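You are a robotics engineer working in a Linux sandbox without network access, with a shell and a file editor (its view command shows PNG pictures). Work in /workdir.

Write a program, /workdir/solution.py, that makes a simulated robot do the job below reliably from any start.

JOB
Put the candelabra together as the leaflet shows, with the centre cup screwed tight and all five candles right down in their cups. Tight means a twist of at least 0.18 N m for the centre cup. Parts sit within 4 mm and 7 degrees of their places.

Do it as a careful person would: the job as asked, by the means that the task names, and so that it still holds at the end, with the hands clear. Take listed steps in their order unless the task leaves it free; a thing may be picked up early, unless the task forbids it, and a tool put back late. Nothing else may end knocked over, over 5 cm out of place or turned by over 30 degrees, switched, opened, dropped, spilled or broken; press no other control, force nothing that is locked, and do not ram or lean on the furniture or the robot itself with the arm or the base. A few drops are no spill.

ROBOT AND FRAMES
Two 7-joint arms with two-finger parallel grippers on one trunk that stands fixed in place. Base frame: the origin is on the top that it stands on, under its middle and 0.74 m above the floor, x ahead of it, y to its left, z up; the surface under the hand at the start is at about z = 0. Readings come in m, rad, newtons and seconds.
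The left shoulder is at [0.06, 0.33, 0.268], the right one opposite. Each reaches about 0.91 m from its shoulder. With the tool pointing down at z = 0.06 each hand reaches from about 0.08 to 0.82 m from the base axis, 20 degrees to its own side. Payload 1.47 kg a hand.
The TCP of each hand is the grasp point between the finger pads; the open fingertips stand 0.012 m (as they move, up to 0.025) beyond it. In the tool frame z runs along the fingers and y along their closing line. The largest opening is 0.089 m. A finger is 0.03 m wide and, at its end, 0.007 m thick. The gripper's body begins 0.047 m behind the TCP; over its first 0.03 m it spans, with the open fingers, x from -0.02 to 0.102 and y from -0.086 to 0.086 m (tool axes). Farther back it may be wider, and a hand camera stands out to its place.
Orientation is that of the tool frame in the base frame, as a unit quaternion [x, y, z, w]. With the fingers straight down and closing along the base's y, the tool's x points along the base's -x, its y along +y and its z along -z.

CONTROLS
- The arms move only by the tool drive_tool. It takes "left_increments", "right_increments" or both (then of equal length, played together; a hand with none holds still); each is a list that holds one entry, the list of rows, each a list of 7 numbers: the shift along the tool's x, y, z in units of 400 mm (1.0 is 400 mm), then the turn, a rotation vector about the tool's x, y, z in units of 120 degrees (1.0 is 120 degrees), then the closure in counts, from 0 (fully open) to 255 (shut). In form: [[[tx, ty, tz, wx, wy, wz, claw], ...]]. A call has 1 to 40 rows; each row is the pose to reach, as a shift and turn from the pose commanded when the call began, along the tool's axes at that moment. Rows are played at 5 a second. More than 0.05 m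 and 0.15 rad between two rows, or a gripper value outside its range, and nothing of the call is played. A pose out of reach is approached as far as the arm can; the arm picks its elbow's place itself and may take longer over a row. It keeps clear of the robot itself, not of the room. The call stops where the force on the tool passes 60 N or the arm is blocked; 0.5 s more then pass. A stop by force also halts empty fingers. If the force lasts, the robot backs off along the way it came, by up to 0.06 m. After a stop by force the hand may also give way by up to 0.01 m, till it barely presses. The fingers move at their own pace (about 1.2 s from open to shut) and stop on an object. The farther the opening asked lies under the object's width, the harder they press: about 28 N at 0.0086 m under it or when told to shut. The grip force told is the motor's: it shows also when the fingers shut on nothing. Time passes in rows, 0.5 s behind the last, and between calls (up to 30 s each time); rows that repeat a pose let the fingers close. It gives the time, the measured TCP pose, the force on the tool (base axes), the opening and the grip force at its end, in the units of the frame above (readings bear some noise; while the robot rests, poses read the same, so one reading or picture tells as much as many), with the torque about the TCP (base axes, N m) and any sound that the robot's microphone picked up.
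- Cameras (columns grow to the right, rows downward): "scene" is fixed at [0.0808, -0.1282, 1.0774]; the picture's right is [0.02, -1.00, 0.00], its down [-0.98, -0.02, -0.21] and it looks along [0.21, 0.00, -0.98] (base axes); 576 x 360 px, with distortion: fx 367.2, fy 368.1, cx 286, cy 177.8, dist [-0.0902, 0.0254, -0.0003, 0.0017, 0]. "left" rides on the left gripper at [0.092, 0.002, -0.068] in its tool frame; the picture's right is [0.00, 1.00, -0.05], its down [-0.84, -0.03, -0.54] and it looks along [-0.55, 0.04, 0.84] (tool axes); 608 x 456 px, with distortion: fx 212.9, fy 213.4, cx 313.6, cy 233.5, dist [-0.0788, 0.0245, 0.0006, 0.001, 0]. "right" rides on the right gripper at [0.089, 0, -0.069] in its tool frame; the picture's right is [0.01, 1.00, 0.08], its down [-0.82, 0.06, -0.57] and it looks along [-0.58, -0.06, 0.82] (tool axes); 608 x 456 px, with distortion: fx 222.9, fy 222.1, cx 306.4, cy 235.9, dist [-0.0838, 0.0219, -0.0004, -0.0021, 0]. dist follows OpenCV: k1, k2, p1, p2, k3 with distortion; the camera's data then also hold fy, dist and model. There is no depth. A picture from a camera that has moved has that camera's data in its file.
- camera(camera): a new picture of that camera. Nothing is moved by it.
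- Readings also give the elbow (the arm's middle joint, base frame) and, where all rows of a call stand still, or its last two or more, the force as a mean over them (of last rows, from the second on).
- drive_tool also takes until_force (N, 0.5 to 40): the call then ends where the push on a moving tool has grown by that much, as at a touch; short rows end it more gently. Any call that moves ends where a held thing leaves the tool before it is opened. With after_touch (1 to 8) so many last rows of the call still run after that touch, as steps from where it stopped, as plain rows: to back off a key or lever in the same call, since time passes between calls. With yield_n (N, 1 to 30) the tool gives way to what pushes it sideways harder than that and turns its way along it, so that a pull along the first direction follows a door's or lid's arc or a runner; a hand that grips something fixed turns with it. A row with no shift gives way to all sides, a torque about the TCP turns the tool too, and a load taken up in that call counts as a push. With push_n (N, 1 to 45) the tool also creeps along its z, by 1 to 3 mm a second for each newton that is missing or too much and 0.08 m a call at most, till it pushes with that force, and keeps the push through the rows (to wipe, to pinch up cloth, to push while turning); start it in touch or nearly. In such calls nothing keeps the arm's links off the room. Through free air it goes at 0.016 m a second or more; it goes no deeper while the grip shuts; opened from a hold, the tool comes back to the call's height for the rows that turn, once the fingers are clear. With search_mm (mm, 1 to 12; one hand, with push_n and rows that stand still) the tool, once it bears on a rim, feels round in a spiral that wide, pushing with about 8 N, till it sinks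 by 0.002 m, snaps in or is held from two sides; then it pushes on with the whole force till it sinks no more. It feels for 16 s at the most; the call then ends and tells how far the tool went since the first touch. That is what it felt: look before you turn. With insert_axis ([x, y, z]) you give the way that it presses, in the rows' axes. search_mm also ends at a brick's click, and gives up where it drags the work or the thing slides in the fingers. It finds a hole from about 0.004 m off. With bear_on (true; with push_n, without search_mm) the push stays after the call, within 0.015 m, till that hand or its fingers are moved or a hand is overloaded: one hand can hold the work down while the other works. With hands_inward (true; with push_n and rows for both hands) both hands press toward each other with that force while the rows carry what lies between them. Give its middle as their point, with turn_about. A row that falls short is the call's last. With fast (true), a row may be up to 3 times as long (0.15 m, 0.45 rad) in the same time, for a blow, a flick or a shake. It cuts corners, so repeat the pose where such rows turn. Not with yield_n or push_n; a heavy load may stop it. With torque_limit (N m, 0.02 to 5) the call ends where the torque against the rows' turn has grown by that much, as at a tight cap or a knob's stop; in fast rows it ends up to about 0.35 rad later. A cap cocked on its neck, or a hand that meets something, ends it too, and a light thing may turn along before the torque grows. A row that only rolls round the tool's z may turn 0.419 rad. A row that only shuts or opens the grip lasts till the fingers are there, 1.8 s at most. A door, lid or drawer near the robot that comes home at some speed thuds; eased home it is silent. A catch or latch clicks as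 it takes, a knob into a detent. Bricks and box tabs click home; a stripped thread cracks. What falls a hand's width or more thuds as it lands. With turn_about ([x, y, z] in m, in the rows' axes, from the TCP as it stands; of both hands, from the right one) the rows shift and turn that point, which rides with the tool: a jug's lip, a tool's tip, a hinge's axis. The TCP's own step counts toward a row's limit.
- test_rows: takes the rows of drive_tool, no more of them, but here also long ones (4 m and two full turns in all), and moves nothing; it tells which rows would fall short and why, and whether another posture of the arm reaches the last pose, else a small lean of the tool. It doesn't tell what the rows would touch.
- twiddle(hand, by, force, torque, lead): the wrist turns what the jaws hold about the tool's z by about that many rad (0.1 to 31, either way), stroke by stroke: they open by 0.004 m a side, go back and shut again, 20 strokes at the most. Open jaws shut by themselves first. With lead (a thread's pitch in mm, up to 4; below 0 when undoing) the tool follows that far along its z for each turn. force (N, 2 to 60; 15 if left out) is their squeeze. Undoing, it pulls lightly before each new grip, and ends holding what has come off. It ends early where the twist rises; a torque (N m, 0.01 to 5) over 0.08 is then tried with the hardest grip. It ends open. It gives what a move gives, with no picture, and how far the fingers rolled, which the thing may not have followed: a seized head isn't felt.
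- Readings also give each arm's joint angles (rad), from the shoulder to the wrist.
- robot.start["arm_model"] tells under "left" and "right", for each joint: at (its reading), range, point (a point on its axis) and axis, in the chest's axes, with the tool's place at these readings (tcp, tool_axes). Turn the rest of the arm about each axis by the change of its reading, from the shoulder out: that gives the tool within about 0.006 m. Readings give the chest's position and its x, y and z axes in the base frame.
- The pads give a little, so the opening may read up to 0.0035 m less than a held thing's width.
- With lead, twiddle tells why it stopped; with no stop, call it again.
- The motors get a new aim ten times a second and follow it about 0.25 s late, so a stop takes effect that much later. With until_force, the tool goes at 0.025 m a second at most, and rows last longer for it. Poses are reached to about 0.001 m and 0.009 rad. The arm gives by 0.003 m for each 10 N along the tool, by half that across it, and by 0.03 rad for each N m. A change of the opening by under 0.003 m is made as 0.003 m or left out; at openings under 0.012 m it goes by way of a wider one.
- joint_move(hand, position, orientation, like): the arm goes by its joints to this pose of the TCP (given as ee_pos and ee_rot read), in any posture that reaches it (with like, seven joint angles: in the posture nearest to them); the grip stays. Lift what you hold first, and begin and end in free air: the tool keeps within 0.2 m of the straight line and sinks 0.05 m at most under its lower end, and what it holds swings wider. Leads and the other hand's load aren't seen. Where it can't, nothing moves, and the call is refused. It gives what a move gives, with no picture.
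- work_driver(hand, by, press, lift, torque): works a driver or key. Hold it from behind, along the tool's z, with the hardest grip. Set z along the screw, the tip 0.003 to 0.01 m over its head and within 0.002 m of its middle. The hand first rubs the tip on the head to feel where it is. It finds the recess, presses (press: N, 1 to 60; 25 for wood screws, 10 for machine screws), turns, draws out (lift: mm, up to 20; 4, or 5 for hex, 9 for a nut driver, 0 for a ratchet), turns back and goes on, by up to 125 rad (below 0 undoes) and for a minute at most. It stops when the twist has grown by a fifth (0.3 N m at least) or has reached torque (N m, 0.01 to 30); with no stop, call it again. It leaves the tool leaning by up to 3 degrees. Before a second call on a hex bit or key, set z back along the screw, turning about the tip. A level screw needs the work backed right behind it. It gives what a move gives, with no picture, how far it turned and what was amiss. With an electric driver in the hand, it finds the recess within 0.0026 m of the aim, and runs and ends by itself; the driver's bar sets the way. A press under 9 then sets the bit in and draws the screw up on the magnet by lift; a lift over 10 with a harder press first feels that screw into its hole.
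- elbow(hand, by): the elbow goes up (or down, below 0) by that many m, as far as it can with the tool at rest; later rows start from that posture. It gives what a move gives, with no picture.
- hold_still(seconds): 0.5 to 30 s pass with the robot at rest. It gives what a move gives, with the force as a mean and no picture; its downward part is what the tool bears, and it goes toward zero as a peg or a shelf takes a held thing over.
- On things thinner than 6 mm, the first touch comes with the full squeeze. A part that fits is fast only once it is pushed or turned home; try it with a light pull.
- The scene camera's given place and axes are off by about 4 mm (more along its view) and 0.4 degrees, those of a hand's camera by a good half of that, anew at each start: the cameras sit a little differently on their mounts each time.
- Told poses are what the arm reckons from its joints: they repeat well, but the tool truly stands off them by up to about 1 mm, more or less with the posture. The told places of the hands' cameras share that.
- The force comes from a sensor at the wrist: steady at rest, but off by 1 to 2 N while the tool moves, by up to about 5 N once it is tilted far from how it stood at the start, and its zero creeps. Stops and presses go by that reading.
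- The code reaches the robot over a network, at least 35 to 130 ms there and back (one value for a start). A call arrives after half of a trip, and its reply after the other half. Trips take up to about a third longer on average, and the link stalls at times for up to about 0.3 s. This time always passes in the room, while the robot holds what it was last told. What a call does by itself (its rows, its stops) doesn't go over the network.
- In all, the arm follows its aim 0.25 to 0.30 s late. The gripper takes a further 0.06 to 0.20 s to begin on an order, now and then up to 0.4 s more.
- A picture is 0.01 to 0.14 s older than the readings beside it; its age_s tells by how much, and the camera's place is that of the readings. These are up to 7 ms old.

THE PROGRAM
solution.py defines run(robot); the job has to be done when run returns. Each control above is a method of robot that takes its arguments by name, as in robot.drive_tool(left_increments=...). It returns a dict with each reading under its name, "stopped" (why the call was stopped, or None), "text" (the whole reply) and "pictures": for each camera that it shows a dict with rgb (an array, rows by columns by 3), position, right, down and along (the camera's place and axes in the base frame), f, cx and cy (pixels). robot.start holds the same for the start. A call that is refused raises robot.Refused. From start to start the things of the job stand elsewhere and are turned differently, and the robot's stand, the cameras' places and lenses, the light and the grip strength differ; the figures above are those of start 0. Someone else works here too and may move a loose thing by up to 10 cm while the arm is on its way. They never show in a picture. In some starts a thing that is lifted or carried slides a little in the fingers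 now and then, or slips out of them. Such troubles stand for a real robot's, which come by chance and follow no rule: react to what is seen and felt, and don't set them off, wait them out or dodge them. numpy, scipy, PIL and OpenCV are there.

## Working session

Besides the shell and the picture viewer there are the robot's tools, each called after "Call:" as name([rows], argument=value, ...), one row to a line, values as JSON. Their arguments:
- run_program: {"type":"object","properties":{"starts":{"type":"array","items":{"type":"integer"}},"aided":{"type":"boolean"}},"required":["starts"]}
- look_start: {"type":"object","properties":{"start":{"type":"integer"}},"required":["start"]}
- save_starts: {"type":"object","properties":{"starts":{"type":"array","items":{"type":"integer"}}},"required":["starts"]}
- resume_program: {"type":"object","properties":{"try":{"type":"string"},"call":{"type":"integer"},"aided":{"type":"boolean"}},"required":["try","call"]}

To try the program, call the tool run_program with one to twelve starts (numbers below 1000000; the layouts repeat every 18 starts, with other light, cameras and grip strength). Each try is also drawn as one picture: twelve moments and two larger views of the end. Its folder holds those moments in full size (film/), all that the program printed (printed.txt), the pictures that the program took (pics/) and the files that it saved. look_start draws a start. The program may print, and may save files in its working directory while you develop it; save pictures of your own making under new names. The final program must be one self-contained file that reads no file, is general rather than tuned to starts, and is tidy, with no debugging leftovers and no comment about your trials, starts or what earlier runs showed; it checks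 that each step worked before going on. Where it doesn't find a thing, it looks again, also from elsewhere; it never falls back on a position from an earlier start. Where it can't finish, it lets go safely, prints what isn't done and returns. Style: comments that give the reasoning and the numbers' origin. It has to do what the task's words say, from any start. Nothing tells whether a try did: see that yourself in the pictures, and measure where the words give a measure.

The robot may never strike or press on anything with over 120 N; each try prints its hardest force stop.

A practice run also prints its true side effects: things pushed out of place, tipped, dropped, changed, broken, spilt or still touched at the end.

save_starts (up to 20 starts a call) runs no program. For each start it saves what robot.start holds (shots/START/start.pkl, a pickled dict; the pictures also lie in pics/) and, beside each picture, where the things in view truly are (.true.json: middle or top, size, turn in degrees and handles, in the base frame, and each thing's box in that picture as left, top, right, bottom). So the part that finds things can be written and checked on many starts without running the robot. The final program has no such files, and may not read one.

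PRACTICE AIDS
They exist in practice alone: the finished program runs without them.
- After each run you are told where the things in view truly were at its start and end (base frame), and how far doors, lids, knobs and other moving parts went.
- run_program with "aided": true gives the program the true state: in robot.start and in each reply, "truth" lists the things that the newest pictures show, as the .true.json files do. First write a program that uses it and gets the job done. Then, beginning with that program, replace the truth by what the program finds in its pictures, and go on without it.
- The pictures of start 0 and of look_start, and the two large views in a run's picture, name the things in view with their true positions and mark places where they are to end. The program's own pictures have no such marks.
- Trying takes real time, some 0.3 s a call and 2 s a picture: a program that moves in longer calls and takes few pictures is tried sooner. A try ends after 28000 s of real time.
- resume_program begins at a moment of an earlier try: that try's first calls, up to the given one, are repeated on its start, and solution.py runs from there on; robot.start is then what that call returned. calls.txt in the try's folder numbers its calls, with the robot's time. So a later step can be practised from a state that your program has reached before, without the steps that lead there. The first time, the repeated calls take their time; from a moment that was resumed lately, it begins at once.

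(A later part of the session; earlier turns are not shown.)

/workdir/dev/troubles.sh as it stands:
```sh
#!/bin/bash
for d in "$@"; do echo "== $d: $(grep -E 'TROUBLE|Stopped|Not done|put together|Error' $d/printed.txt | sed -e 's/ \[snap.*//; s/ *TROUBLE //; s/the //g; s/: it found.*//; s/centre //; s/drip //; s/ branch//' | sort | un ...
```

Call:
resume_program(try="044_start406", call=310, aided=true)

```text
start 406: the program ran to its end; ended at 1322 s after 273 calls; force stops 0; side effects: none; picture: runs/047_start406/film.png
truly, at the start (base frame, m): long branch middle [0.55, 0.266, 0.017], turned -124.0 degrees; spacer bead middle [0.195, 0.0, 0.007], turned -54.0 degrees; short branch middle [0.512, -0.011, 0.017], turned 129.0 degrees; drip pan middle [0.235, 0.275, 0.002], turned 73.0 degrees; drip pan middle [0.405, 0.382, 0.002], turned -155.0 degrees; drip pan middle [0.485, 0.548, 0.002], turned 114.0 degrees; drip pan middle [0.59, 0.483, 0.002], turned 71.0 degrees; red candle middle [0.129, 0.177, 0.05], turned 85.0 degrees; red candle middle [0.082, 0.139, 0.05], turned -134.0 degrees; red candle middle [0.035, 0.102, 0.05], turned 128.0 degrees; red candle middle [0.143, 0.111, 0.05], turned -5.0 degrees; red candle middle [0.096, 0.073, 0.05], turned 87.0 degrees; centre cup middle [0.347, 0.038, 0.019], turned -131.0 degrees; candelabra foot middle [0.368, 0.195, 0.077], turned -113.0 degrees; candle holder block middle [0.1, 0.116, 0.008], turned -141.0 degrees; leaflet middle [0.732, 0.184, 0.129], turned -136.0 degrees
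truly, at the end (base frame, m): long branch middle [0.367, 0.194, 0.112], turned -24.0 degrees; spacer bead middle [0.367, 0.194, 0.118], turned -10.0 degrees; short branch middle [0.366, 0.194, 0.15], turned 66.0 degrees; drip pan middle [0.472, 0.149, 0.115], turned -158.0 degrees; drip pan middle [0.261, 0.24, 0.115], turned -88.0 degrees; drip pan middle [0.332, 0.116, 0.153], turned 133.0 degrees; drip pan middle [0.401, 0.272, 0.153], turned -65.0 degrees; red candle middle [0.261, 0.24, 0.163], turned -28.0 degrees; red candle middle [0.401, 0.272, 0.201], turned -157.0 degrees; red candle middle [0.367, 0.194, 0.221], turned 147.0 degrees; red candle middle [0.472, 0.148, 0.163], turned 19.0 degrees; red candle middle [0.332, 0.116, 0.201], turned 107.0 degrees; centre cup middle [0.367, 0.194, 0.168], turned -43.0 degrees; silver polish tin middle [0.285, -0.441, 0.047], turned 172.0 degrees; wax taper tin middle [0.364, -0.346, 0.062], turned -132.0 degrees
                                                                                                                                                                                                                                                                                                                                                                                                                                                                                                                                                                                                                                                                                                                                                                                                                                                                                                                                                                                                                                                                                                                                                                                                                                                                                                                                                                                                                                                                       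                                                                                                                                                                                                                                                                                                                                                                                                                                                                                                                                                                                                                                                                                                                                                                                                                                                                                                                                                                                                                                                                                                 
cpu 115 calls 580 views 51
```

```bash
cd /workdir && dev/troubles.sh runs/047_start* | cut -c1-220 | head -20; grep -n -i "REACHES" runs/047_start406/printed.txt | cut -c1-200 | head -30
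```

```text
== runs/047_start406: 1 The candelabra is put together.;1 no way to place of candle;3 right arm refused a move; | candle carry,candle carry,candle carry,candle carry,
103:    [384] REACHES False [0. 0. 0.]
104:    [385] REACHES True [0.04 0.   0.  ]
135:    [408] REACHES False [0. 0. 0.]
136:    [409] REACHES True [0.03 0.02 0.  ]
```

```bash
cd /workdir && cat src/p1_shapes.py src/p2_edges.py
```

```text
"""Assemble the candelabra with two arms and their hand cameras."""
import collections
import contextlib
import copy
import itertools
from functools import cache, cached_property

import cv2
import numpy as np
from scipy import ndimage
from scipy.spatial import ConvexHull, cKDTree
from scipy.spatial.transform import Rotation

MM = 0.001
DEG = np.pi / 180
X, Y, Z = np.eye(3)
inv = np.linalg.inv


# ---------------------------------------------------------------------------
# Poses: 4 x 4 matrices, or stacks of them
# ---------------------------------------------------------------------------

def norm(v):
    return np.linalg.norm(v, axis=-1)


def unit(v):
    return v / (norm(v)[..., None] + 1e-12)


def wrap(angle, period=2 * np.pi):
    return (angle + period / 2) % period - period / 2


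def heading(v):
    return np.arctan2(v[..., 1], v[..., 0])


def shift(v):
    v = np.asarray(v, float)
    pose = np.tile(np.eye(4), v.shape[:-1] + (1, 1))
    pose[..., :3, 3] = v
    return pose


def turn(axis, angle=1.0):
    vector = np.asarray(angle, float)[..., None] * axis
    pose = shift(0 * vector)
    pose[..., :3, :3] = Rotation.from_rotvec(vector.reshape(-1, 3)).as_matrix().reshape(vector.shape + (3,))
    return pose


def place(pose):
    return pose[..., :3, 3]


def rotvec(pose):
    return Rotation.from_matrix(pose[..., :3, :3]).as_rotvec()


def carry(pose, points):
    """Points given in the frame of a pose, seen from outside."""
    return points @ np.swapaxes(pose[..., :3, :3], -1, -2) + (place(pose)[:, None] if pose.ndim == 3 else place(pose))


def about(point, motion):
    """The motion with its turn made about this point."""
    return shift(point) @ motion @ shift(-point)


def apart(a, b):
    """How far two poses differ; a turn counts as at 0.1 m from their origin."""
    error = inv(a) @ b
    return np.maximum(norm(place(error)), 0.1 * norm(rotvec(error)))


def lattice(*axes):
    return np.stack(np.meshgrid(*axes, indexing="ij"), -1).reshape(-1, len(axes))


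def span(reach, step):
    """Steps to both sides of zero."""
    count = round(reach / step)
    return np.arange(-count, count + 1) * step


# ---------------------------------------------------------------------------
# Shapes of the parts, in mm. A body is a pair: its edge elements (point,
# tangent, the normals of the two faces that meet there) and a test for inside.
# ---------------------------------------------------------------------------

PITCH = 1.5  # mm between edge elements, some 3 px at working distance
FACETS = 48  # such a polygon lies within 0.2 % of its circle


def stations(a, b):
    count = max(1, round(norm(b - a) / PITCH))
    return a + (b - a) * (np.arange(count)[:, None] + 0.5) / count


def elements(*columns):
    return np.stack(np.broadcast_arrays(*columns), -2).reshape(-1, 4, 3)


def spun(vectors, axis, count, phase=0.0):
    """Copies of the vectors, evenly spread round the axis."""
    return carry(turn(axis, (np.arange(count) + phase) * 2 * np.pi / count), np.atleast_2d(vectors))


def sleeve(points, tangent, normal, axis):
    """Lengthwise elements of a round face; the two that the view grazes form its outline."""
    return elements(spun(points, axis, FACETS), spun(tangent, axis, FACETS),
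                    spun(normal, axis, FACETS, -0.5), spun(normal, axis, FACETS, 0.5))


def turned(profile, x=0.0):
    """A body of revolution about the upright through x. Its (radius, height) corners run up the outside."""
    corners = np.array([(r, 0, z) for r, z in profile], float)
    following = np.roll(corners, -1, 0)
    normals = np.cross(Y, unit(following - corners))
    edges = []
    for a, b, before, after in zip(corners, following, np.roll(normals, 1, 0), normals):
        if a[0] > 0:
            edges.append(elements(*(spun(v, Z, round(2 * np.pi * a[0] / PITCH)) for v in (a, Y, before, after))))
        if a[0] + b[0] > 0 and abs(b[2] - a[2]) > PITCH:
            edges.append(sleeve(stations(a, b), unit(b - a), after, Z))
    edges = np.concatenate(edges)
    edges[:, 0, 0] += x
    section = np.zeros((2000, 3000), np.uint8)  # at 0.1 mm
    cv2.fillPoly(section, [np.round(np.array(profile) * 10).astype(np.int32)], 1)
    return edges, lambda px, py, pz: section[(pz * 10).astype(int), (np.hypot(px - x, py) * 10).astype(int)] > 0


def tube(path, radius):
    """A round rod along (x, z) corners."""
    corners = np.array([(x, 0, z) for x, z in path], float)
    edges, core = [], []
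    for a, b in zip(corners, corners[1:]):
        core.append(stations(a, b))
        edges.append(sleeve(core[-1] - a + radius * Y, unit(b - a), Y, unit(b - a)))
        edges[-1][:, 0] += a
    core = cKDTree(np.concatenate(core)[:, ::2])
    return np.concatenate(edges), lambda px, py, pz: (
        np.hypot(core.query(np.stack(np.broadcast_arrays(px, pz), -1))[0], py) < radius)


def square(side, bottom, top, hole=False):
    """A square post, or a square hole, round the z axis."""
    edges, sign = [], -1 if hole else 1
    for out, along in ((X, Y), (Y, -X), (-X, -Y), (-Y, X)):
        a, b = (out - along) * side / 2, (out + along) * side / 2
        edges += [elements(stations(a + top * Z, b + top * Z), along, Z, sign * out),
                  elements(stations(a + bottom * Z, b + bottom * Z), along, sign * Z, sign * out),
                  elements(stations(b + bottom * Z, b + top * Z), Z, sign * out, sign * along)]
    return np.concatenate(edges), lambda px, py, pz: (
        (np.maximum(abs(px), abs(py)) < side / 2) & (pz > bottom) & (pz < top))


class Shape:
    """A part's form in metres, with its origin in the middle of its underside and z up."""

    def __init__(self, name, colour, bodies, hole=None):
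        self.name, self.colour = name, colour
        edges = np.concatenate([body[0] for body in bodies + [hole] if body])
        low, high = np.floor(edges[:, 0].min(0)), np.ceil(edges[:, 0].max(0))
        cells = np.ix_(*(np.arange(a, b) + 0.5 for a, b in zip(low, high)))
        solid = np.any([inside(*cells) for _, inside in bodies], axis=0)
        self.solid = np.pad(solid & ~hole[1](*cells) if hole else solid, 1)
        self.low, self.high = low * MM, high * MM
        self.middle, self.radius = (self.low + self.high) / 2, norm(self.high - self.low) / 2
        self.points, self.tangents, self.normals = edges[:, 0] * MM, edges[:, 1], edges[:, 2:]
        self.crease = (edges[:, 2] * edges[:, 3]).sum(1) < np.cos(35 * DEG)
        skin = np.argwhere(self.solid & ~ndimage.binary_erosion(self.solid))
        self.cloud = (skin[np.unique(skin // 5, axis=0, return_index=True)[1]] - 0.5) * MM + self.low

    def contains(self, points):
        cells = ((points - self.low) / MM + 1).astype(int).clip(0, np.array(self.solid.shape) - 1)
        return self.solid[cells[..., 0], cells[..., 1], cells[..., 2]]

    def blocks(self, points, eye):
        """Which sight lines from the points to the eye pass through the part (all in its own frame)."""
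        enter, leave = cross_box(points, eye, self.low, self.high)
        hit = enter < leave
        steps = enter[hit, None] + (leave - enter)[hit, None] * np.linspace(0, 1, round(self.high[2] / (1.5 * MM)) + 20)
        hit[hit] = self.contains(points[hit, None] + steps[..., None] * (eye - points[hit])[:, None]).any(1)
        return hit


def cross_box(points, eye, low, high):
    """Shares of the way from each point to the eye at which it enters and leaves a box."""
    a, b = (low - points) / (eye - points + 1e-12), (high - points) / (eye - points + 1e-12)
    return np.minimum(a, b).max(-1).clip(0, None), np.maximum(a, b).min(-1).clip(None, 1)


# The profiles were traced from close side views of the parts, rectified to scale.
SOCKET = [(0, 0), (14, 0), (16, 2.4), (9, 7), (9, 11), (19, 15.8), (19, 17.8), (14.1, 17.8), (14.1, 42), (12.1, 42),
          (10.8, 40.4), (10.8, 22), (0, 22)]


def branch(name, arm):
    """A hub with a square hole and a candle socket on each side, arm mm from its middle."""
    bend = [(15, 8), (0.28 * arm, 8), (0.43 * arm, 23), (0.51 * arm, 25), (0.59 * arm, 23), (0.74 * arm, 8), (arm - 9, 8)]
    bodies = [turned([(0, 0), (15, 0), (16, 1), (16, 15), (15, 16), (0, 16)])]
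    for side in (-1, 1):
        bodies += [turned(SOCKET, side * arm), tube([(side * x, z) for x, z in bend], 4.5)]
    return Shape(name, "silver", bodies, square(12.6, 0, 16, hole=True))


LONG, SHORT = branch("long branch", 115), branch("short branch", 85)
FOOT = Shape("foot", "silver", [
    turned([(0, 0), (60, 0), (60, 5), (47, 14), (19, 27), (11, 40), (16, 46), (10, 56), (12, 72), (9, 86), (16, 90),
            (16, 95), (0, 95)]),
    square(11.3, 95, 148.5), turned([(0, 148), (3.8, 148), (3.8, 161), (0, 161)])])
BEAD = Shape("bead", "gold", [turned([
    (9.6, 0), (13, 0), (16.3, 3), (17.9, 7), (18.5, 11), (17.9, 15), (16.3, 19), (13, 22), (9.6, 22), (8.7, 21),
    (8.7, 1)])])
CUP = Shape("centre cup", "silver", [turned([
    (4, 0), (12, 0), (12, 14), (17, 18), (17, 23), (14, 26), (14, 46), (12, 46), (10.8, 44.4), (10.8, 26), (0, 26),
    (0, 16), (4, 16)])])
PAN = Shape("drip pan", "gold", [turned([(14.8, 0), (23, 0), (28, 4.5), (28, 10.7), (24.8, 10.7), (22, 3.7), (14.8, 3.7)])])
CANDLE = Shape("candle", "red", [turned([(0, 0), (10.5, 0), (10.5, 88), (3, 100), (0, 100)])])


# ---------------------------------------------------------------------------
# The hand, as boxes in the tool frame
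# ---------------------------------------------------------------------------

WIDEST = 0.0888


def fingertip(opening):
    """How far the fingertips stand beyond the TCP: they swing on 55 mm links."""
    return np.sqrt(0.055 ** 2 - (opening / 2 - 0.009) ** 2) - 0.0297


def hand_boxes(opening):
    """Low and high corners; the first six boxes are the fingers."""
    half, tip = opening / 2, fingertip(opening)
    finger = np.array([[(-0.016, half, tip - 0.036), (0.016, half + 0.012, tip)],
                       [(-0.016, half - 0.003, tip - 0.05), (0.016, half + 0.024, tip - 0.036)],
                       [(-0.016, half - 0.003, -0.09), (0.016, half + 0.04, tip - 0.05)]])
    body = [[(-0.029, -0.052, -0.15), (0.029, 0.052, -0.047)],
            [(-0.04, -0.045, -0.29), (0.04, 0.045, -0.14)],  # wrist
            [(0.07, -0.016, -0.1), (0.112, 0.016, -0.06)],  # camera
            [(0.03, -0.006, -0.13), (0.08, 0.006, -0.085)],  # its bracket
            [(-0.055, -0.016, -0.12), (-0.03, 0.016, -0.084)]]  # the box on the hand's back
    return np.concatenate([finger, np.sort(finger * (1, -1, 1), axis=1), body])


# ---------------------------------------------------------------------------
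# Pictures, and fitting the shapes to their edges. Polished metal takes any
# colour from its surroundings, so places are measured by edges alone.
# ---------------------------------------------------------------------------

class Thing:
    def __init__(self, shape, pose):
        self.shape, self.pose = shape, pose

    @property
    def middle(self):
        return carry(self.pose, self.shape.middle)

    @property
    def cloud(self):
        return carry(self.pose, self.shape.cloud)


class Mount:
    """How a camera truly sits against its told pose."""

    def __init__(self):
        self.error = np.eye(4)


def sample(image, pixels):
    count = pixels.size // 2
    sheet = np.resize(pixels.astype(np.float32), (count // 512 + 1, 512, 2))  # OpenCV takes at most 32767 rows
    values = cv2.remap(image, sheet, None, cv2.INTER_LINEAR).reshape(sheet.size // 2, -1)
    return values[:count].reshape(pixels.shape[:-1] + image.shape[2:])


class View:
    def __init__(self, picture, mount, tool=None, opening=WIDEST):
        self.rgb = np.ascontiguousarray(picture["rgb"], np.uint8)
        self.mount, self.tool, self.opening = mount, tool, opening
        self.told = shift(picture["position"])
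        axes = np.transpose([picture["right"], picture["down"], picture["along"]])
        self.told[:3, :3] = Rotation.from_matrix(axes).as_matrix()
        self.focal = np.array([picture["f"], picture.get("fy", picture["f"])])
        self.centre = np.array([picture["cx"], picture["cy"]])
        self.dist = np.array(picture.get("dist", np.zeros(5)), float)
        self.size = np.array(self.rgb.shape[1::-1])
        self.focus, self.scope = np.zeros(3), np.inf
        self.load = None  # the thing that the hand held when it took the picture

    def near(self, point, reach):
        """The same picture, in which only the edges near a point count."""
        view = copy.copy(self)
        view.focus, view.scope = point, reach
        return view

    @property
    def pose(self):
        return self.told @ self.mount.error

    @property
    def eye(self):
        return place(self.pose)

    def project(self, points):
        return self.pixels(carry(inv(self.pose), points))

    def pixels(self, local):
        x, y = np.moveaxis(local[..., :2] / local[..., 2:].clip(1e-3, None), -1, 0)
        k1, k2, p1, p2, k3 = self.dist
        # Beyond the picture's corner the lens formula would fold back.
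        rr = np.minimum(x * x + y * y, 1.5 * ((self.centre / self.focal) ** 2).sum())
        bulge = 1 + rr * (k1 + rr * (k2 + rr * k3)) + 2 * (p1 * y + p2 * x).clip(-0.1, 0.1)
        return np.stack([x * bulge + p2 * rr, y * bulge + p1 * rr], -1) * self.focal + self.centre

    def slopes(self, points):
        """Pixels that each point moves for a metre along x, y and z."""
        return (self.project(points[:, None] + 1e-5 * np.eye(3)) - self.project(points)[:, None]) / 1e-5

    def frames(self, pixels, margin=4):
        return ((pixels > margin) & (pixels < self.size - 1 - margin)).all(-1)

    def shows(self, points):
        """Which points are in a hand's picture and not behind its fingers."""
        boxes, back = hand_boxes(self.opening)[:7, :, None], inv(self.tool)
        enter, leave = cross_box(carry(back, points), carry(back, self.eye), boxes[:, 0] - MM, boxes[:, 1] + MM)
        return self.frames(self.project(points)) & (enter >= leave).all(0)

    def outline(self, group, others=()):
        """Points and tangents of those edges of a group of things that this camera can see."""
        found = []
        for thing in group:
            shape = thing.shape
            sight = unit(carry(inv(thing.pose), self.eye) - shape.points)[:, None]
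            facing = (shape.normals * sight).sum(-1)
            # Silver shows a line, too, where what it mirrors changes from the cloth to the room.
            rising = (2 * facing[..., None] * shape.normals - sight) @ thing.pose[2, :3] > -0.15
            tone = (facing > 0) * (1 + rising * (shape.colour == "silver"))
            shown = (tone[:, 0] != tone[:, 1]) | (shape.crease & (tone[:, 0] > 0))
            # Sight lines start a cell off the surface, else the part would hide its own edges.
            proud = shape.points[shown] + 1.2 * MM * unit(shape.normals[shown].sum(1))
            found.append((carry(thing.pose, shape.points[shown]), shape.tangents[shown] @ thing.pose[:3, :3].T,
                          carry(thing.pose, proud)))
        points, tangents, proud = map(np.concatenate, zip(*found))
        seen = self.shows(points) & (norm(points - self.focus) < self.scope)
        for thing in {*group, *others, self.load} - {None}:
            back = inv(thing.pose)
            seen[seen] = ~thing.shape.blocks(carry(back, proud[seen]), carry(back, self.eye))
        return points[seen], tangents[seen]

    def across(self, points, tangents):
        """Unit normals of edges in the picture."""
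        return unit((self.slopes(points) * tangents[..., None]).sum(1))[:, ::-1] * (1, -1)

    @cached_property
    def grain(self):
        """Per pixel the doubled angle of the edge there as a vector: of length 1 on a clear edge, 0 on cloth."""
        image = cv2.GaussianBlur(np.log(self.rgb.astype(np.float32) + 25), (0, 0), 0.7)
        gx, gy = (cv2.Sobel(image, -1, *order, scale=1 / 8) for order in ((1, 0), (0, 1)))
        power = (gx * gx + gy * gy).sum(2)
        noise = 8 * np.median(power) + 2e-4
        return np.dstack([(gx * gx - gy * gy).sum(2), 2 * (gx * gy).sum(2)]) / (power + noise)[..., None]

    @cached_property
    def tints(self):
        """Per pixel the logs of red over green, of green over blue, and of green."""
        red, green, blue = np.moveaxis(np.log(cv2.GaussianBlur(self.rgb.astype(np.float32), (0, 0), 1.2) + 4), 2, 0)
        return np.dstack([red - green, green - blue, green])

    @cached_property
    def cloth(self):
        """Where the picture shows bare cloth: wide, smooth, and green against the rest of this picture."""
        redness, yellowness, brightness = np.moveaxis(self.tints, 2, 0)
        smooth = norm(cv2.GaussianBlur(self.grain, (0, 0), 1)) < 0.3
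        greenest = np.percentile(redness[smooth], 10)
        sure = smooth & (redness < greenest + 0.05)
        # Sheen greys the cloth, hence the loose bound; a greenish wall is brighter or yellower.
        like = (smooth & (redness < greenest / 2 + 0.1) & (brightness < np.median(brightness[sure]) + 0.6)
                & (yellowness < np.median(yellowness[sure]) + 0.2))
        patches = ndimage.label(ndimage.binary_opening(like, np.ones((3, 3))))[0]
        return (np.bincount(patches.ravel())[patches] > like.size / 100) & (patches > 0)

    def find_edges(self, pixels, normals, reach):
        """The likeliest edge within reach pixels along each normal, and its weight."""
        steps = span(reach + 1.5, 0.5)
        along = normals[:, None, ::-1] * (1, -1)
        image = cv2.GaussianBlur(self.rgb.astype(np.float32), (0, 0), 0.6)
        line = sum(sample(image, pixels[:, None] + steps[:, None] * normals[:, None] + side * along) for side in (-1, 0, 1)) / 3
        rise = norm(line[:, 2:] - line[:, :-2])
        before, here, after = rise[:, :-2], rise[:, 1:-1], rise[:, 2:]
        offsets = steps[2:-2] + 0.25 * (before - after) / np.minimum(before - 2 * here + after, -1e-6)
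        contrast = here / (norm(line[:, 2:-2]) + 40)
        strength = (here >= before) * (here >= after) * contrast ** 2 / (contrast ** 2 + 0.05 ** 2)
        best = np.arange(len(pixels)), (strength * contrast ** 0.3 * np.exp(-(offsets / reach) ** 2)).argmax(1)
        return pixels + offsets[best].clip(-reach - 1, reach + 1)[:, None] * normals, strength[best]


def agreement(group, views, motions=np.eye(4)[None], others=(), blur=0.0, most=250):
    """For each motion of the group, how well its edges lie on like edges of the pictures: 0 by chance, 1 at best."""
    total, count = np.zeros(len(motions)), np.zeros(len(motions))
    for view in views:
        points, tangents = view.outline(group, others)
        stride = len(points) // most + 1
        points, tangents = points[::stride], tangents[::stride]
        if len(points) < 10:
            continue
        moved = carry(motions, points)
        pixels = view.project(moved)
        tx, ty = np.moveaxis(unit(view.project(carry(motions, points + 1e-4 * tangents)) - pixels), -1, 0)
        grain = sample(cv2.GaussianBlur(view.grain, (0, 0), blur) if blur else view.grain, pixels)
        total += (grain[..., 0] * (ty * ty - tx * tx) - grain[..., 1] * 2 * tx * ty).sum(1)
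        count += len(points)
    return total / np.maximum(count, 30)


def refine(group, views, slack, others=(), frame=None, mount=None, reaches=(4, 2.5, 1.5, 1.5)):
    """Move a group rigidly onto the pictures' edges by robust least squares.

    slack is how far it may be off: three shifts and three turns in the given frame (by default upright,
    at its middle). With a mount, that camera's error is solved for as well.
    """
    frame = shift(group[0].middle) if frame is None else frame
    slack = np.r_[slack, np.array([3 * MM] * 3 + [0.3 * DEG] * 3) * bool(mount)] + 1e-9
    moved = np.zeros(12)
    for reach in reaches:
        rows, gaps, weights = [], [], []
        for view in views:
            points, tangents = view.outline(group, others)
            if len(points) == 0:
                continue
            pixels, normals = view.project(points), view.across(points, tangents)
            edges, weight = view.find_edges(pixels, normals, reach)
            pull = (view.slopes(points) * normals[:, None]).sum(-1)
            twists = [np.hstack([pull @ f[:3, :3], np.cross(points - place(f), pull) @ f[:3, :3]]) for f in (frame, view.pose)]
            rows.append(np.hstack([twists[0], -twists[1] * (view.mount is mount)]) * slack)
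            gaps.append(((edges - pixels) * normals).sum(1))
            weights.append(weight)
        if not rows:
            return
        rows, gaps, weights = map(np.concatenate, (rows, gaps, weights))
        step = np.zeros(12)
        for scale in (0.8, 0.5, 0.35, 0.35):
            weighted = rows.T * weights / (1 + ((gaps - rows @ step) / (scale * reach)) ** 2)
            step = np.linalg.solve(weighted @ rows + np.eye(12), weighted @ gaps - moved)
        moved += step
        step = step * slack
        motion = frame @ shift(step[:3]) @ turn(step[3:6]) @ inv(frame)
        frame = shift(carry(motion, place(frame)) - place(frame)) @ frame
        for thing in group:
            thing.pose = motion @ thing.pose
        if mount:
            mount.error = mount.error @ shift(step[6:9]) @ turn(step[9:])
```

```bash
cd /workdir && grep -n -i -B8 -A6 "refused a move" runs/047_start406/printed.txt | cut -c1-240 | head -90
```

```text
13-    [313] travel<take<pick r [ 335.1 -103.   266.7] e [ 0.1  0.7 -0.4] yaw 179.1 lean 0.2 F [-0.5 -0.5 -0.1] M [ 0.06 -0.08  0.02] op 41.2 q [ 0.7 -0.4  0.   2.3  0.   1.2  0.7] t 759.0  
14-    [314] travel<take<pick r [142.6 109.2 144.3] e [-0.4 -0.3  0.2] yaw -89.9 lean 0.3 F [-0.7 -0.3  0.3] M [ 0.05 -0.09  0.01] op 41.2 q [ 1.2  0.   0.2  2.3 -0.   0.9 -0.2] t 760.9  
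15-  [315] look 0 right
16-* track candle 0.65 err [-0.4 -0.8  1.3] tilt 0.0/0 (0.1s)
17-    [316] feel<take<pick r [142.6 110.1  83.9] e [-0.  -0.1 -0.2] yaw -90.0 lean 0.3 F [-0.8 -0.7  0. ] M [ 0.09 -0.11  0.02] op 41.2 q [ 1.3  0.2  0.   2.3 -0.   0.7 -0.2] t 764.8  
18-    [317] open_to<take<pick r [142.6 110.6  84.3] e [-0.   0.4  0.2] yaw -90.0 lean 0.0 F [-0.4  0.1  0.8] M [ 0.02 -0.06  0.  ] op 20.8 q [ 1.3  0.2  0.   2.3 -0.   0.7 -0.2] t 766.4  
19-    [319] move<pick<advance r [142.5 110.  144. ] e [-0.1 -0.2 -0.1] yaw -90.0 lean 0.0 F [-0.4 -0.3 -0.4] M [ 0.04 -0.04  0.  ] op 20.8 q [ 1.3  0.   0.1  2.3 -0.   0.8 -0.2] t 768.6  
20-    [320] travel<park<make_room l [275.6 408.8 479.9] e [-0.6  0.1 -0.1] yaw -68.2 lean 0.1 F [ 0.4 -0.2  0.6] M [-0.01  0.03 -0.04] op 74.0 q [-0.4 -0.7  0.   1.9  0.   1.9  1.6] t 770.0  
21:  TROUBLE the right arm refused a move: it found no way there; nothing moved [snap 9]
22:  TROUBLE the right arm refused a move: it found no way there; nothing moved [snap 10]
23-  TROUBLE no way to the place of the candle [snap 11]
24-* ==== recover candle after call 320 [snap 12]
25-    [321] feel<free_hands<recover r [142.4 110.1 158.7] e [0. 0. 0.] yaw -90.0 lean 0.0 F [-0.7 -0.1 -0.3] M [ 0.   -0.1   0.01] op 20.8 q [ 1.3  0.   0.1  2.2  0.   0.9 -0.2] t 774.2  
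26-    [322] travel<park<make_room l [289.8 329.  480.8] e [-0.3 -1.   0.8] yaw -88.5 lean 0.2 F [0.2 0.  0.7] M [-0.05  0.01 -0.03] op 74.0 q [-0.  -0.7  0.   1.9  0.   1.9  1.6] t 776.2  
27-    [323] travel<set_down<put_away r [142.4 109.4 170.1] e [-0.  -0.7  0.1] yaw -90.0 lean 0.0 F [-0.5 -0.5 -0.3] M [ 0.07 -0.07  0.01] op 20.8 q [ 1.3 -0.   0.1  2.2  0.   0.9 -0.2] t 777.1  
28-    [324] travel<set_down<put_away r [339.6  -0.5 169.9] e [ 0.  -0.5 -0.1] yaw -0.0 lean 0.3 F [-0.3  0.   0.4] M [ 0.   -0.04  0.  ] op 20.8 q [ 1.1 -0.1 -0.2  2.3 -0.   0.9 -2.3] t 780.2  
--
234-* gauge candle rise 0.2 agree 0.59 err [ 0.6 -0.6  1.3] tilt 0.9/0 (0.5s)
235-* ==== advance candle after call 489 [snap 19]
236-* plan #12 candle right slant 41 cost 1.41 from [0.03 0.1  0.  ]/0 to [ 0.3  -0.04 -0.  ]/0 carry (7.4s)
237-    [490] open_to<take<pick r [ 275.9 -408.4  480. ] e [-0.3  0.3  0. ] yaw 68.4 lean 0.2 F [-0.2 -0.9  0.5] M [ 0.13 -0.02  0.02] op 41.6 q [-0.4 -0.7  0.   1.9  0.   1.9  1.6] t 1133.3  
238-    [491] travel<park<make_room l [276.1 408.3 339.5] e [-0.1 -0.4 -0.5] yaw 108.2 lean 0.1 F [1.  0.4 0.2] M [-0.12  0.11 -0.02] op 41.6 q [-0.3 -0.9  0.   2.4 -0.   1.6 -1.6] t 1135.4  
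239-    [492] travel<take<pick r [ 268.5 -174.6  377.4] e [-0.   0.7 -0.3] yaw 113.1 lean 20.8 F [ 0.  -1.   0.8] M [ 0.12 -0.05 -0.03] op 41.6 q [ 0.4 -0.5  0.   2.1  0.3  1.8  1.6] t 1137.8  
240-    [493] travel<take<pick r [ 268.6 -175.   377.7] e [ 0.1  0.2 -0. ] yaw -132.6 lean 21.0 F [-0.1 -0.6  0.7] M [ 0.06 -0.04 -0.02] op 41.6 q [ 0.4 -0.5 -0.   2.1  0.2  1.8 -0.4] t 1140.8  
241-    [494] travel<take<pick r [ 268.4 -175.   377.4] e [ 0.   0.3 -0.3] yaw -18.8 lean 21.1 F [-0.3 -0.7  0.5] M [ 0.09 -0.06 -0.03] op 41.6 q [ 0.4 -0.5 -0.   2.1  0.2  1.8 -2.4] t 1143.8  
242:  TROUBLE the right arm refused a move: it found no way there; nothing moved [snap 20]
243-* ==== recover candle after call 494 [snap 21]
244-    [495] travel<look_at<<genexpr> l [431.6 191.2 330.6] e [-0.6  0.2  0.5] yaw 179.8 lean 0.0 F [0.4 0.6 0.4] M [-0.15  0.04 -0.03] op 41.6 q [ 0.4 -0.3  0.   2.   0.   1.4  0.4] t 1147.7  
245-    [496] open_to<look_at<<genexpr> l [431.6 191.3 330.5] e [-0.6  0.3  0.4] yaw 179.8 lean 0.0 F [0.5 0.5 0.4] M [-0.13  0.05 -0.02] op 88.8 q [ 0.4 -0.3  0.   2.   0.   1.4  0.4] t 1149.5  
246-  [497] look 31 left
247-    [498] travel<look_at<<genexpr> l [301.5 196.  329.9] e [-0.6  0.4 -0.2] yaw 0.1 lean 0.2 F [0.8 0.6 0.1] M [-0.16  0.1  -0.02] op 88.8 q [ 0.5 -0.7 -0.   2.3 -0.   1.5 -2.6] t 1153.9  
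248-  [499] look 32 left
```

```bash
cd /workdir && cat src/p3_room.py
```

```text
# ---------------------------------------------------------------------------
# The table and what stands on it
# ---------------------------------------------------------------------------

class Table:
    """Wherever a camera has seen cloth, the sight line is free. All else counts as taken."""

    CELL = 0.01
    LEAFLET = np.array([0.193, 0.42, 0.265])  # the depth, width and height of this A3 card, which leans back
    TALLEST = 0.28  # nothing on the table is taller than the leaflet
    BASE = 0.11  # the radius of the arms' bases, which stand on it and may hide its corners

    def __init__(self, shoulders):
        self.level = -0.005  # midway in the range that the robot's stand allows, till it is felt
        self.shoulders = np.array(shoulders)
        self.xs, self.ys = 0.35 + span(0.75, self.CELL), span(1.0, self.CELL)  # all that the arms reach
        self.cells = lattice(self.xs, self.ys, [0.0])
        self.heights = np.full(len(self.cells), self.TALLEST)
        self.edges, self.leaflet = None, np.empty((0, 3))

    def carve(self, view):
        for height in np.arange(0, self.TALLEST - 0.01, 0.02):
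            open_cells = np.flatnonzero(self.heights > height)
            pixels = view.project(self.cells[open_cells] + (self.level + height) * Z)
            framed = view.frames(pixels)
            column, row = pixels[framed].round().astype(int).T
            self.heights[open_cells[framed][view.cloth[row, column] > 0]] = height
        bare = ndimage.binary_opening((self.heights == 0).reshape(len(self.xs), -1), np.ones((4, 4)))
        corners = np.vstack([self.cells[bare.ravel()], *(self.shoulders + spun(self.BASE * X, Z, 8))])
        self.edges = ConvexHull(corners[:, :2]).equations

    def place_leaflet(self):
        """Cameras see in under the leaflet, which would carve off its upper corners. So it is placed by its lower edge."""
        taken = np.float32(self.heights > 0).reshape(len(self.xs), -1)
        steps, turns, scores = span(0.27, self.CELL), turn(Z, span(80 * DEG, 2 * DEG)), []
        for x, y, _ in carry(inv(turns), lattice(steps, steps, [0])).transpose(0, 2, 1):
            # A strip behind that edge is hidden; before it and past both its ends there is cloth.
            past, strip = abs(y) - self.LEAFLET[1] / 2, (0 <= x) & (x < 0.06)
            hidden, before, ends = (mask / mask.sum() for mask in (
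                strip & (past < 0), (-0.04 < x) & (x < 0) & (past < 0), strip & (0 <= past) & (past < 0.04)))
            scores.append(cv2.filter2D(taken, -1, (3 * hidden - 2 * before - ends).reshape(len(steps), -1)).ravel())
        best, cell = divmod(np.argmax(scores), len(self.cells))
        up, along = lattice(np.linspace(0.3, 1, 24), np.linspace(-0.55, 0.55, 46)).T  # its upper part, a little wider
        self.leaflet = carry(shift(self.cells[cell]) @ turns[best], np.c_[up, along, up] * self.LEAFLET)

    def inset(self, points):
        """How far points lie within the table's outline. Any side may be a wall, but for those behind the robot."""
        beyond = points[..., :2] @ self.edges[:, :2].T + self.edges[:, 2]
        return -np.where((self.edges[:, 0] < -0.3) & (points[..., 2:3] > self.TALLEST), -1, beyond).max(-1)

    def height_at(self, point):
        return self.heights[norm((self.cells - point)[:, :2]).argmin()]

    def claim(self, thing):
        """Take a recognised part off the map; from now on its own shape stands for it."""
        # A standing candle has its block, 24 mm high, for up to 45 mm round it.
        in_block = thing.shape is CANDLE and thing.pose[2, 2] > 0.9
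        close = np.flatnonzero(norm((self.cells - thing.middle)[:, :2]) < 0.2)
        close = close[cKDTree(thing.cloud[:, :2]).query(self.cells[close, :2])[0] < (0.045 if in_block else 0.025)]
        self.heights[close] = np.minimum(self.heights[close], 0.024 * in_block)

    def clutter(self):
        """Surface points of all that the map holds."""
        heights = self.heights * (self.inset(self.cells) > 0)
        lowest = ndimage.minimum_filter(heights.reshape(len(self.xs), -1), 3).ravel()
        layers = [self.cells[(lowest < z) & (z < heights)] + z * Z for z in np.arange(0.01, self.TALLEST, 0.02)]
        return np.concatenate(layers + [(self.cells + heights[:, None] * Z)[heights > 0], self.leaflet]) + self.level * Z


# ---------------------------------------------------------------------------
# The arms
# ---------------------------------------------------------------------------

HANDS = ("left", "right")
DOWN = turn(Y, np.pi)
ROW_SHIFT, ROW_TURN = 0.02, 0.1  # an easy pace, at 5 rows a second


class Trouble(Exception):
    """A step did not work out."""


class NoWay(Trouble):
    """A move was not made, so nothing has been disturbed."""


class Hopeless(Exception):
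    """Trying again is of no use."""


def pinch(gap, margin):
    """A cost that is 0 with the margin kept and 1 at touch."""
    return (1 - gap / margin).clip(0, None) ** 2


TOO_RISKY = 1.25  # a little over 1, since the hand and the map are modelled on the large side


def box_gap(points, boxes):
    """Each point's distance from the nearest box; below zero inside."""
    beyond = np.maximum(boxes[:, None, 0] - points, points - boxes[:, None, 1])
    return (norm(beyond.clip(0, None)) + beyond.max(-1).clip(None, 0)).min(0)


def straight(start, goal, step):
    """Poses a row apart, from start (left out) to goal."""
    move = inv(start) @ goal
    rows = int(max(norm(place(move)) / step, norm(rotvec(move)) / ROW_TURN)) + 1
    shares = np.arange(1, rows + 1) / rows
    return start @ shift(shares[:, None] * place(move)) @ turn(rotvec(move), shares)


def legs(a, b, step):
    """Joint angles from a (left out) to b; the last joint has a short lever and may go thrice as far."""
    return np.linspace(a, b, int(np.ceil((abs(b - a) / (1, 1, 1, 1, 1, 1, 3)).max() / step)) + 1)[1:]


class Arm:
    def __init__(self, robot, name):
        self.robot, self.name, self.reading = robot, name, robot.start
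        model, chest = robot.start["arm_model"][name], shift(robot.start["chest position"])
        chest[:3, :3] = np.transpose(robot.start["chest axes"])
        self.rest, self.range = np.array(model["at"]), np.array(model["range"])
        self.pivots, self.axes = carry(chest, np.array(model["point"])), unit(np.array(model["axis"]) @ chest[:3, :3].T)
        self.rest_tool = shift(model["tcp"])
        self.rest_tool[:3, :3] = np.transpose(model["tool_axes"])
        self.rest_tool = chest @ self.rest_tool
        self.shoulder = self.pivots[0]
        self.mount = Mount()
        self.aim, self.claw = self.pose, 0
        # The thing in the hand, the grasp chosen, its true pose in the tool frame, and the opening at which it was taken.
        self.held, self.grasp, self.grip, self.width = None, None, None, 0.0
        self.tried = []  # tool poses that it has gone for in the present step
        self.first_view = self.look()
        self.eye = carry(inv(self.pose), self.first_view.eye)

    def read(self, what):
        return np.array(self.reading[f"{self.name}_{what}"], float)

    @property
    def pose(self):
        return shift(self.read("ee_pos")) @ turn(Rotation.from_quat(self.read("ee_rot")).as_rotvec())

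    @property
    def opening(self):
        return float(self.read("opening"))

    def look(self):
        picture = self.robot.camera(camera=self.name)["pictures"][self.name]
        return View(picture, self.mount, self.pose, self.opening)

    def chain(self, angles):
        """Tool poses, joint pivots and joint axes for rows of joint angles."""
        pose, pivots, axes = shift(0 * angles[:, :3]), [], []
        for pivot, axis, angle in zip(self.pivots, self.axes, (angles - self.rest).T):
            pivots.append(pose[:, :3, :3] @ pivot + place(pose))
            axes.append(pose[:, :3, :3] @ axis)
            pose = pose @ about(pivot, turn(axis, angle))
        return pose @ self.rest_tool, np.stack(pivots, 1), np.stack(axes, 1)

    def solve(self, poses):
        """Joint angles for tool poses with the elbow up (third joint at 0), and by how much they miss."""
        bearing = heading(place(poses) - 0.25 * poses[:, :3, 2] - self.shoulder)
        side = np.sign(self.axes[0, 2])  # the arms mirror each other
        angles = np.tile([0, 0, 0, 1.2, 0, 1.2, 0.0], (len(poses), 1))
        angles[:, 0] = side * bearing
        angles[:, 6] = side * (bearing - heading(poses[:, :3, 1]) - np.pi / 2)
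        for _ in range(14):
            tool, pivots, axes = self.chain(angles)
            error = np.hstack([place(poses) - place(tool), 0.3 * rotvec(poses @ inv(tool))])
            jacobian = np.dstack([np.cross(axes, place(tool)[:, None] - pivots), 0.3 * axes])
            jacobian[:, 2] = 0
            step = (jacobian @ np.linalg.solve(jacobian.swapaxes(1, 2) @ jacobian + 1e-4 * np.eye(6), error[..., None]))[..., 0]
            angles += step / np.maximum(1, abs(step).max(1, keepdims=True) / 0.4)
        return wrap(angles), norm(error)

    def balls(self, angles):
        """The arm as spheres (x, y, z, radius): upper arm and elbow, forearm and wrist, hand, camera."""
        tool, pivots, _ = self.chain(angles)
        shoulder, elbow, wrist, flange = pivots[:, 0], pivots[:, 3], pivots[:, 5], pivots[:, 6]
        eye = tool[:, :3, :3] @ self.eye + place(tool)
        spheres = [(a + share * (b - a), radius) for a, b, sizes in (
            (shoulder, elbow, {0: 0.11, 0.35: 0.08, 0.7: 0.09, 1: 0.11}),
            (elbow, wrist, {0.25: 0.08, 0.5: 0.06, 0.75: 0.06, 1: 0.07}),
            (flange, place(tool), {-0.6: 0.06, 0: 0.06, 0.5: 0.08, 0.9: 0.05})) for share, radius in sizes.items()]
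        return np.stack([np.c_[centre, np.full(len(angles), radius)] for centre, radius in spheres + [(eye, 0.035)]], 1)

    def note(self, reading, aim=None):
        """Take in a reply. Tells why the arm stopped early, or None."""
        self.reading = reading
        # Rows count from the commanded pose, which the motors follow in steps of 1 mm and 0.5 degrees.
        # Keeping track of it avoids adding up these roundings.
        self.aim = self.pose if aim is None or self.miss(aim) > 4 * MM else aim
        if self.held:
            self.held.pose = self.pose @ self.grip
            if self.opening < self.width - 3 * MM:
                lost, self.held = self.held, None
                raise Trouble(f"the {lost.shape.name} slipped out of the {self.name} hand")
        return reading["stopped"]

    def miss(self, goal):
        return apart(self.pose, goal)

    def rows(self, poses):
        moves = inv(self.aim) @ poses
        rows = np.c_[place(moves) / 0.4, rotvec(moves) / (120 * DEG), np.full(len(moves), self.claw)]
        return {f"{self.name}_increments": [rows.tolist()]}

    def reaches(self, poses):
        """Ask the robot, which knows its own shape better than the spheres tell it."""
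        return "fall short" not in self.robot.test_rows(**self.rows(poses))["text"]

    def drive(self, poses, **options):
        return self.note(self.robot.drive_tool(**self.rows(poses), **options), poses[-1])

    def move(self, *goals):
        rows = [[*straight(start, goal, ROW_SHIFT), goal] for start, goal in zip((self.aim, *goals), goals)]
        if self.drive(np.concatenate(rows)) or self.miss(goals[-1]) > 0.01:
            raise Trouble(f"the {self.name} hand was held up")

    def feel(self, goal, force, step=4 * MM):
        """Move toward a pose till the push has grown by so many newtons. Tells whether it did."""
        start, way = self.aim, place(goal) - place(self.aim)
        if not self.drive(straight(start, goal, max(step, norm(way) / 39)), until_force=force):
            return False
        self.aim = shift(unit(way) * (unit(way) @ (place(self.pose) - place(goal)))) @ goal
        return True

    def press(self, force, seconds, wring=0.0, **options):
        """Push the load down along its axis, following whatever gives way, and turn it to and fro by wring."""
        # The last stroke is a clockwise one: had the centre cup followed its candle, that would draw it tight again.
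        rolls = turn(Z, wring * np.sin(np.arange(1, round(5 * seconds) + 1) * np.pi / 8) ** 2)
        load = self.grip if self.held else DOWN
        self.drive(self.aim @ load @ rolls @ inv(load), push_n=force, insert_axis=(-load[:3, 2]).tolist(), **options)
        self.aim = self.pose

    def swing(self, goal, angles):
        try:
            reply = self.robot.joint_move(hand=self.name, position=place(goal).tolist(), like=angles.tolist(),
                                          orientation=Rotation.from_matrix(goal[:3, :3]).as_quat().tolist())
        except self.robot.Refused as refusal:
            raise NoWay(f"the {self.name} arm refused a move: {refusal}") from refusal
        if self.note(reply, goal):
            raise Trouble(f"the {self.name} arm did not get there: {reply['stopped']}")

    def open_to(self, opening):
        self.claw = int(np.clip(255 * (1 - opening / WIDEST), 0, 255))
        self.drive(np.array([self.aim] * 2))


class Planner:
    """Moves the arms clear of the table, the things on it and each other."""

    def __init__(self, robot):
        self.robot, self.arms = robot, [Arm(robot, name) for name in HANDS]
        self.table, self.things = Table([arm.shoulder for arm in self.arms]), []
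        fixed = [View(picture, Mount()) for name, picture in robot.start["pictures"].items() if name not in HANDS]
        for view in fixed + [arm.first_view for arm in self.arms]:
            self.table.carve(view)

    def other(self, arm):
        return self.arms[arm is self.arms[0]]

    def obstacles(self, skip=()):
        return np.concatenate([self.table.clutter()] + [thing.cloud for thing in self.things if thing not in skip])

    def judge(self, arm, openings, points, alone=False, berth=0.0):
        """A function that gives the risk of tool poses: 0 is easy, from 1 on something touches or is out of reach.

        points are the obstacles on the table; within berth of them the hand counts as touching, at any of the openings.
        alone leaves out the hand's load and the other arm, which will make room.
        """
        bodies = [(np.eye(4), hand_boxes(opening)) for opening in np.atleast_1d(openings)]
        if arm.held and not alone:
            bodies.append((arm.grip, np.array([[arm.held.shape.low, arm.held.shape.high]])))
        corners = np.concatenate([carry(frame, lattice(*box.T)) for frame, boxes in bodies for box in boxes])
        tree = cKDTree(points)
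        # The camera pole at the origin and the arms' columns are higher than the table's map.
        balls = [(0, 0, z, 0.05) for z in np.arange(0.05, 0.9, 0.05)]
        balls += [(*a.shoulder[:2], z, 0.065) for a in self.arms for z in np.arange(0.05, 0.3, 0.05)]
        rival = self.other(arm).balls(self.other(arm).read("joint angles")[None])[0]
        balls = np.vstack([balls, rival[:1] if alone else rival])

        def gap(pose, spots):
            return np.min([box_gap(carry(inv(pose @ frame), spots), boxes) for frame, boxes in bodies], axis=0)

        def risk(poses, angles=None):
            angles, miss = arm.solve(poses) if angles is None else (angles, np.zeros(len(poses)))
            spare = np.minimum(angles - arm.range[:, 0], arm.range[:, 1] - angles)
            links, outer = arm.balls(angles)[:, 2:9], carry(poses, corners)
            centres, radii = links[:, 2:, :3], links[:, 2:, 3]  # of the forearm and wrist
            cost = norm(np.transpose([
                np.minimum(miss / MM, 10),
                pinch(spare, 0.45).sum(1),  # near a joint's end the elbow swings out
                pinch(2 - angles[:, 0], 0.3),  # from behind the camera pole there is hardly a way back
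                pinch(2.75 - angles[:, 3], 0.4) + pinch(angles[:, 3] - 0.5, 0.4),  # the elbow folded up, or straight
                pinch(angles[:, 5] - 0.1, 0.4),  # a straight wrist is singular
                pinch(2.2 - abs(angles[:, 4]), 0.7),
                pinch((norm(centres[:, :, None] - balls[:, :3]) - radii[..., None] - balls[:, 3]).min((1, 2)), 0.03),
                pinch((tree.query(centres, distance_upper_bound=0.15)[0] - radii).min(1), 0.03),
                pinch((self.table.inset(links) - links[..., 3]).min(1) + 0.02, 0.04),
                pinch(self.table.inset(outer).min(1) + 0.01, 0.04),
                pinch(outer[..., 2].min(1) - self.table.level, 1.5 * MM),
                pinch(carry(poses, arm.eye[None])[:, 0, 2] - 0.02 - self.table.level, 0.015)]))
            for index in np.flatnonzero(cost < 5):
                pose = poses[index]
                near = points[((points > outer[index].min(0) - 0.03) & (points < outer[index].max(0) + 0.03)).all(1)]
                cost[index] = norm([cost[index], pinch(gap(pose, near).min(initial=1) - berth, 0.02),
                                    pinch((gap(pose, balls[:, :3]) - balls[:, 3]).min(), 0.03)])
            return cost

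        return risk

    def routes(self, arm, goal):
        """Ways to a goal as lists of joint angles, the plainest and lowest first."""
        ends = np.array([arm.pose, goal])
        now, ((_, end), (_, short)) = arm.read("joint angles"), arm.solve(ends)
        floors = [0] + [z for z in (0.17, 0.23, 0.29, 0.35, 0.42) if z > ends[:, 2, 3].min()]
        # A detour rolls the hand at one spot of the way only, drawn in toward the shoulder and away from walls.
        for detour, floor in itertools.product([None, *lattice((0.5, 0, 1), (0, 0.1, 0.2))], floors):
            lifts = (floor - ends[:, 2, 3]).clip(0, None)
            corners, miss = arm.solve(shift(lifts[:, None] * Z) @ ends)
            a, b = np.where(lifts[:, None] > 0, corners, [now, end])
            route, misses = [now, a, b, end], [short, *miss[lifts > 0]]
            if detour is not None:
                spot = arm.chain((a + detour[0] * (b - a))[None])[0]
                via, miss = arm.solve(shift(detour[1] * unit((arm.shoulder - place(spot)) * (1, 1, 0))) @ spot)
                route[2:2] = np.r_[via[0, :6], a[6]], np.r_[via[0, :6], b[6]]
                misses.append(miss[0])
            if max(misses) < MM:
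                yield route

    def travel(self, arm, goal, yielding=False):
        """Long moves go by the joints: along rows the arm would swing its elbow out as the hand turns."""
        if not yielding:
            self.make_room(arm, goal)
        points, best, least = self.obstacles([arm.held]), None, np.inf
        if self.judge(arm, arm.opening, points)(goal[None])[0] > TOO_RISKY:
            raise NoWay(f"no room for the {arm.name} hand")
        risk = self.judge(arm, arm.opening, points, berth=5 * MM)  # the joints don't keep quite in step
        for route in self.routes(arm, goal):
            angles = np.concatenate([route[:1]] + [legs(a, b, 0.04) for a, b in zip(route, route[1:])])
            risks = risk(arm.chain(angles)[0], angles)
            # A tight start or goal is no fault of the way; what counts is a risk that rises in between.
            rises = risks - np.maximum(np.minimum.accumulate(risks), np.minimum.accumulate(risks[::-1])[::-1])
            cost = (rises ** 3).sum()
            if rises.max() < 0.95 and cost < least - 0.01:
                best, least = route, cost
            if least < 0.01:
                break
        if best is None:
            raise NoWay(f"no free way for the {arm.name} hand")
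        for angles in np.concatenate([legs(a, b, 1.0) for a, b in zip(best, best[1:])])[:-1]:
            arm.swing(arm.chain(angles[None])[0][0], angles)
        arm.swing(goal, best[-1])

    def make_room(self, arm, goal):
        """Take the other arm away from this one's way to a goal."""
        ways = [np.linspace(*arm.solve(shift(rise * Z) @ np.array([arm.pose, goal]))[0], 6) for rise in (0, 0.15)]
        self.park(self.other(arm), arm.balls(np.concatenate(ways)).reshape(-1, 4))

    def park(self, arm, busy):
        """If an arm is near these spheres, draw it in, high up by its shoulder."""
        def crowding(angles):
            balls = arm.balls(angles)[:, 2:, None]
            return pinch((norm(balls[..., :3] - busy[:, :3]) - balls[..., 3] - busy[:, 3]).min((1, 2)), 0.25)

        now = crowding(arm.read("joint angles")[None])[0]
        if now < 0.3:
            return
        outward = np.sign(arm.shoulder[1]) * np.arange(-40, 121, 20) * DEG  # never behind the camera pole
        bearing, radius, height, roll = lattice(outward, (0.23, 0.32), (0.34, 0.48, 0.62), span(1.6, 1.6)).T
        spots = (shift(arm.shoulder * (1, 1, 0)) @ turn(Z, bearing) @ shift(np.c_[radius, 0 * radius, height])
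                 @ turn(Z, np.pi + roll) @ DOWN)
        crowded, risk = crowding(arm.solve(spots)[0]), self.judge(arm, arm.opening, self.obstacles())(spots)
        cost = crowded + risk + 0.3 * height + 0.1 * arm.miss(spots)
        for index in np.argsort(cost)[:12]:
            if risk[index] < 0.7 and crowded[index] < 0.8 * now:
                with contextlib.suppress(NoWay):
                    self.travel(arm, spots[index], yielding=True)
                    return

    def look_at(self, point, distance, arms=None, bearing=None):
        """A picture of a point from above, by the hand that gets there best; None if neither does.

        With a bearing the camera stands 25 degrees off the vertical to that side.
        """
        yaw, lean, slant = lattice(np.arange(12) * 30 * DEG, (0, 20 * DEG), (15 * DEG, 25 * DEG, 35 * DEG)).T
        # The fingers hide what lies more than 40 degrees from the tool's axis.
        rays = np.c_[-np.sin(slant), 0 * slant, np.cos(slant)]
        poses = shift(point) @ turn(Z, yaw) @ turn(Y, lean) @ DOWN
        sight = -(poses[:, :3, :3] @ rays[..., None])[..., 0]
        wanted = Z if bearing is None else (turn(Z, bearing) @ turn(Y, 25 * DEG))[:3, 2]
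        options = []
        for arm in arms or [arm for arm in self.arms if not arm.held]:
            spots = poses @ shift(-distance * rays - arm.eye)
            # Nothing may come between the fingers, as they are set for the next grasp right there.
            risk = self.judge(arm, (0, WIDEST / 2, WIDEST), self.obstacles(), alone=True, berth=0.01)(spots)
            cost = risk + 0.5 * norm(sight - wanted) + 0.2 * abs(slant - 25 * DEG) + 0.2 * arm.miss(spots)
            options += [(cost[i], arm, spots[i]) for i in np.argsort(cost)[:2] if risk[i] < 0.7]
        for _, arm, spot in sorted(options, key=lambda option: option[0]):
            with contextlib.suppress(NoWay):
                self.travel(arm, spot)
                if arm.claw:
                    arm.open_to(WIDEST)
                view = arm.look()
                self.table.carve(view)
                return view
        return None
```

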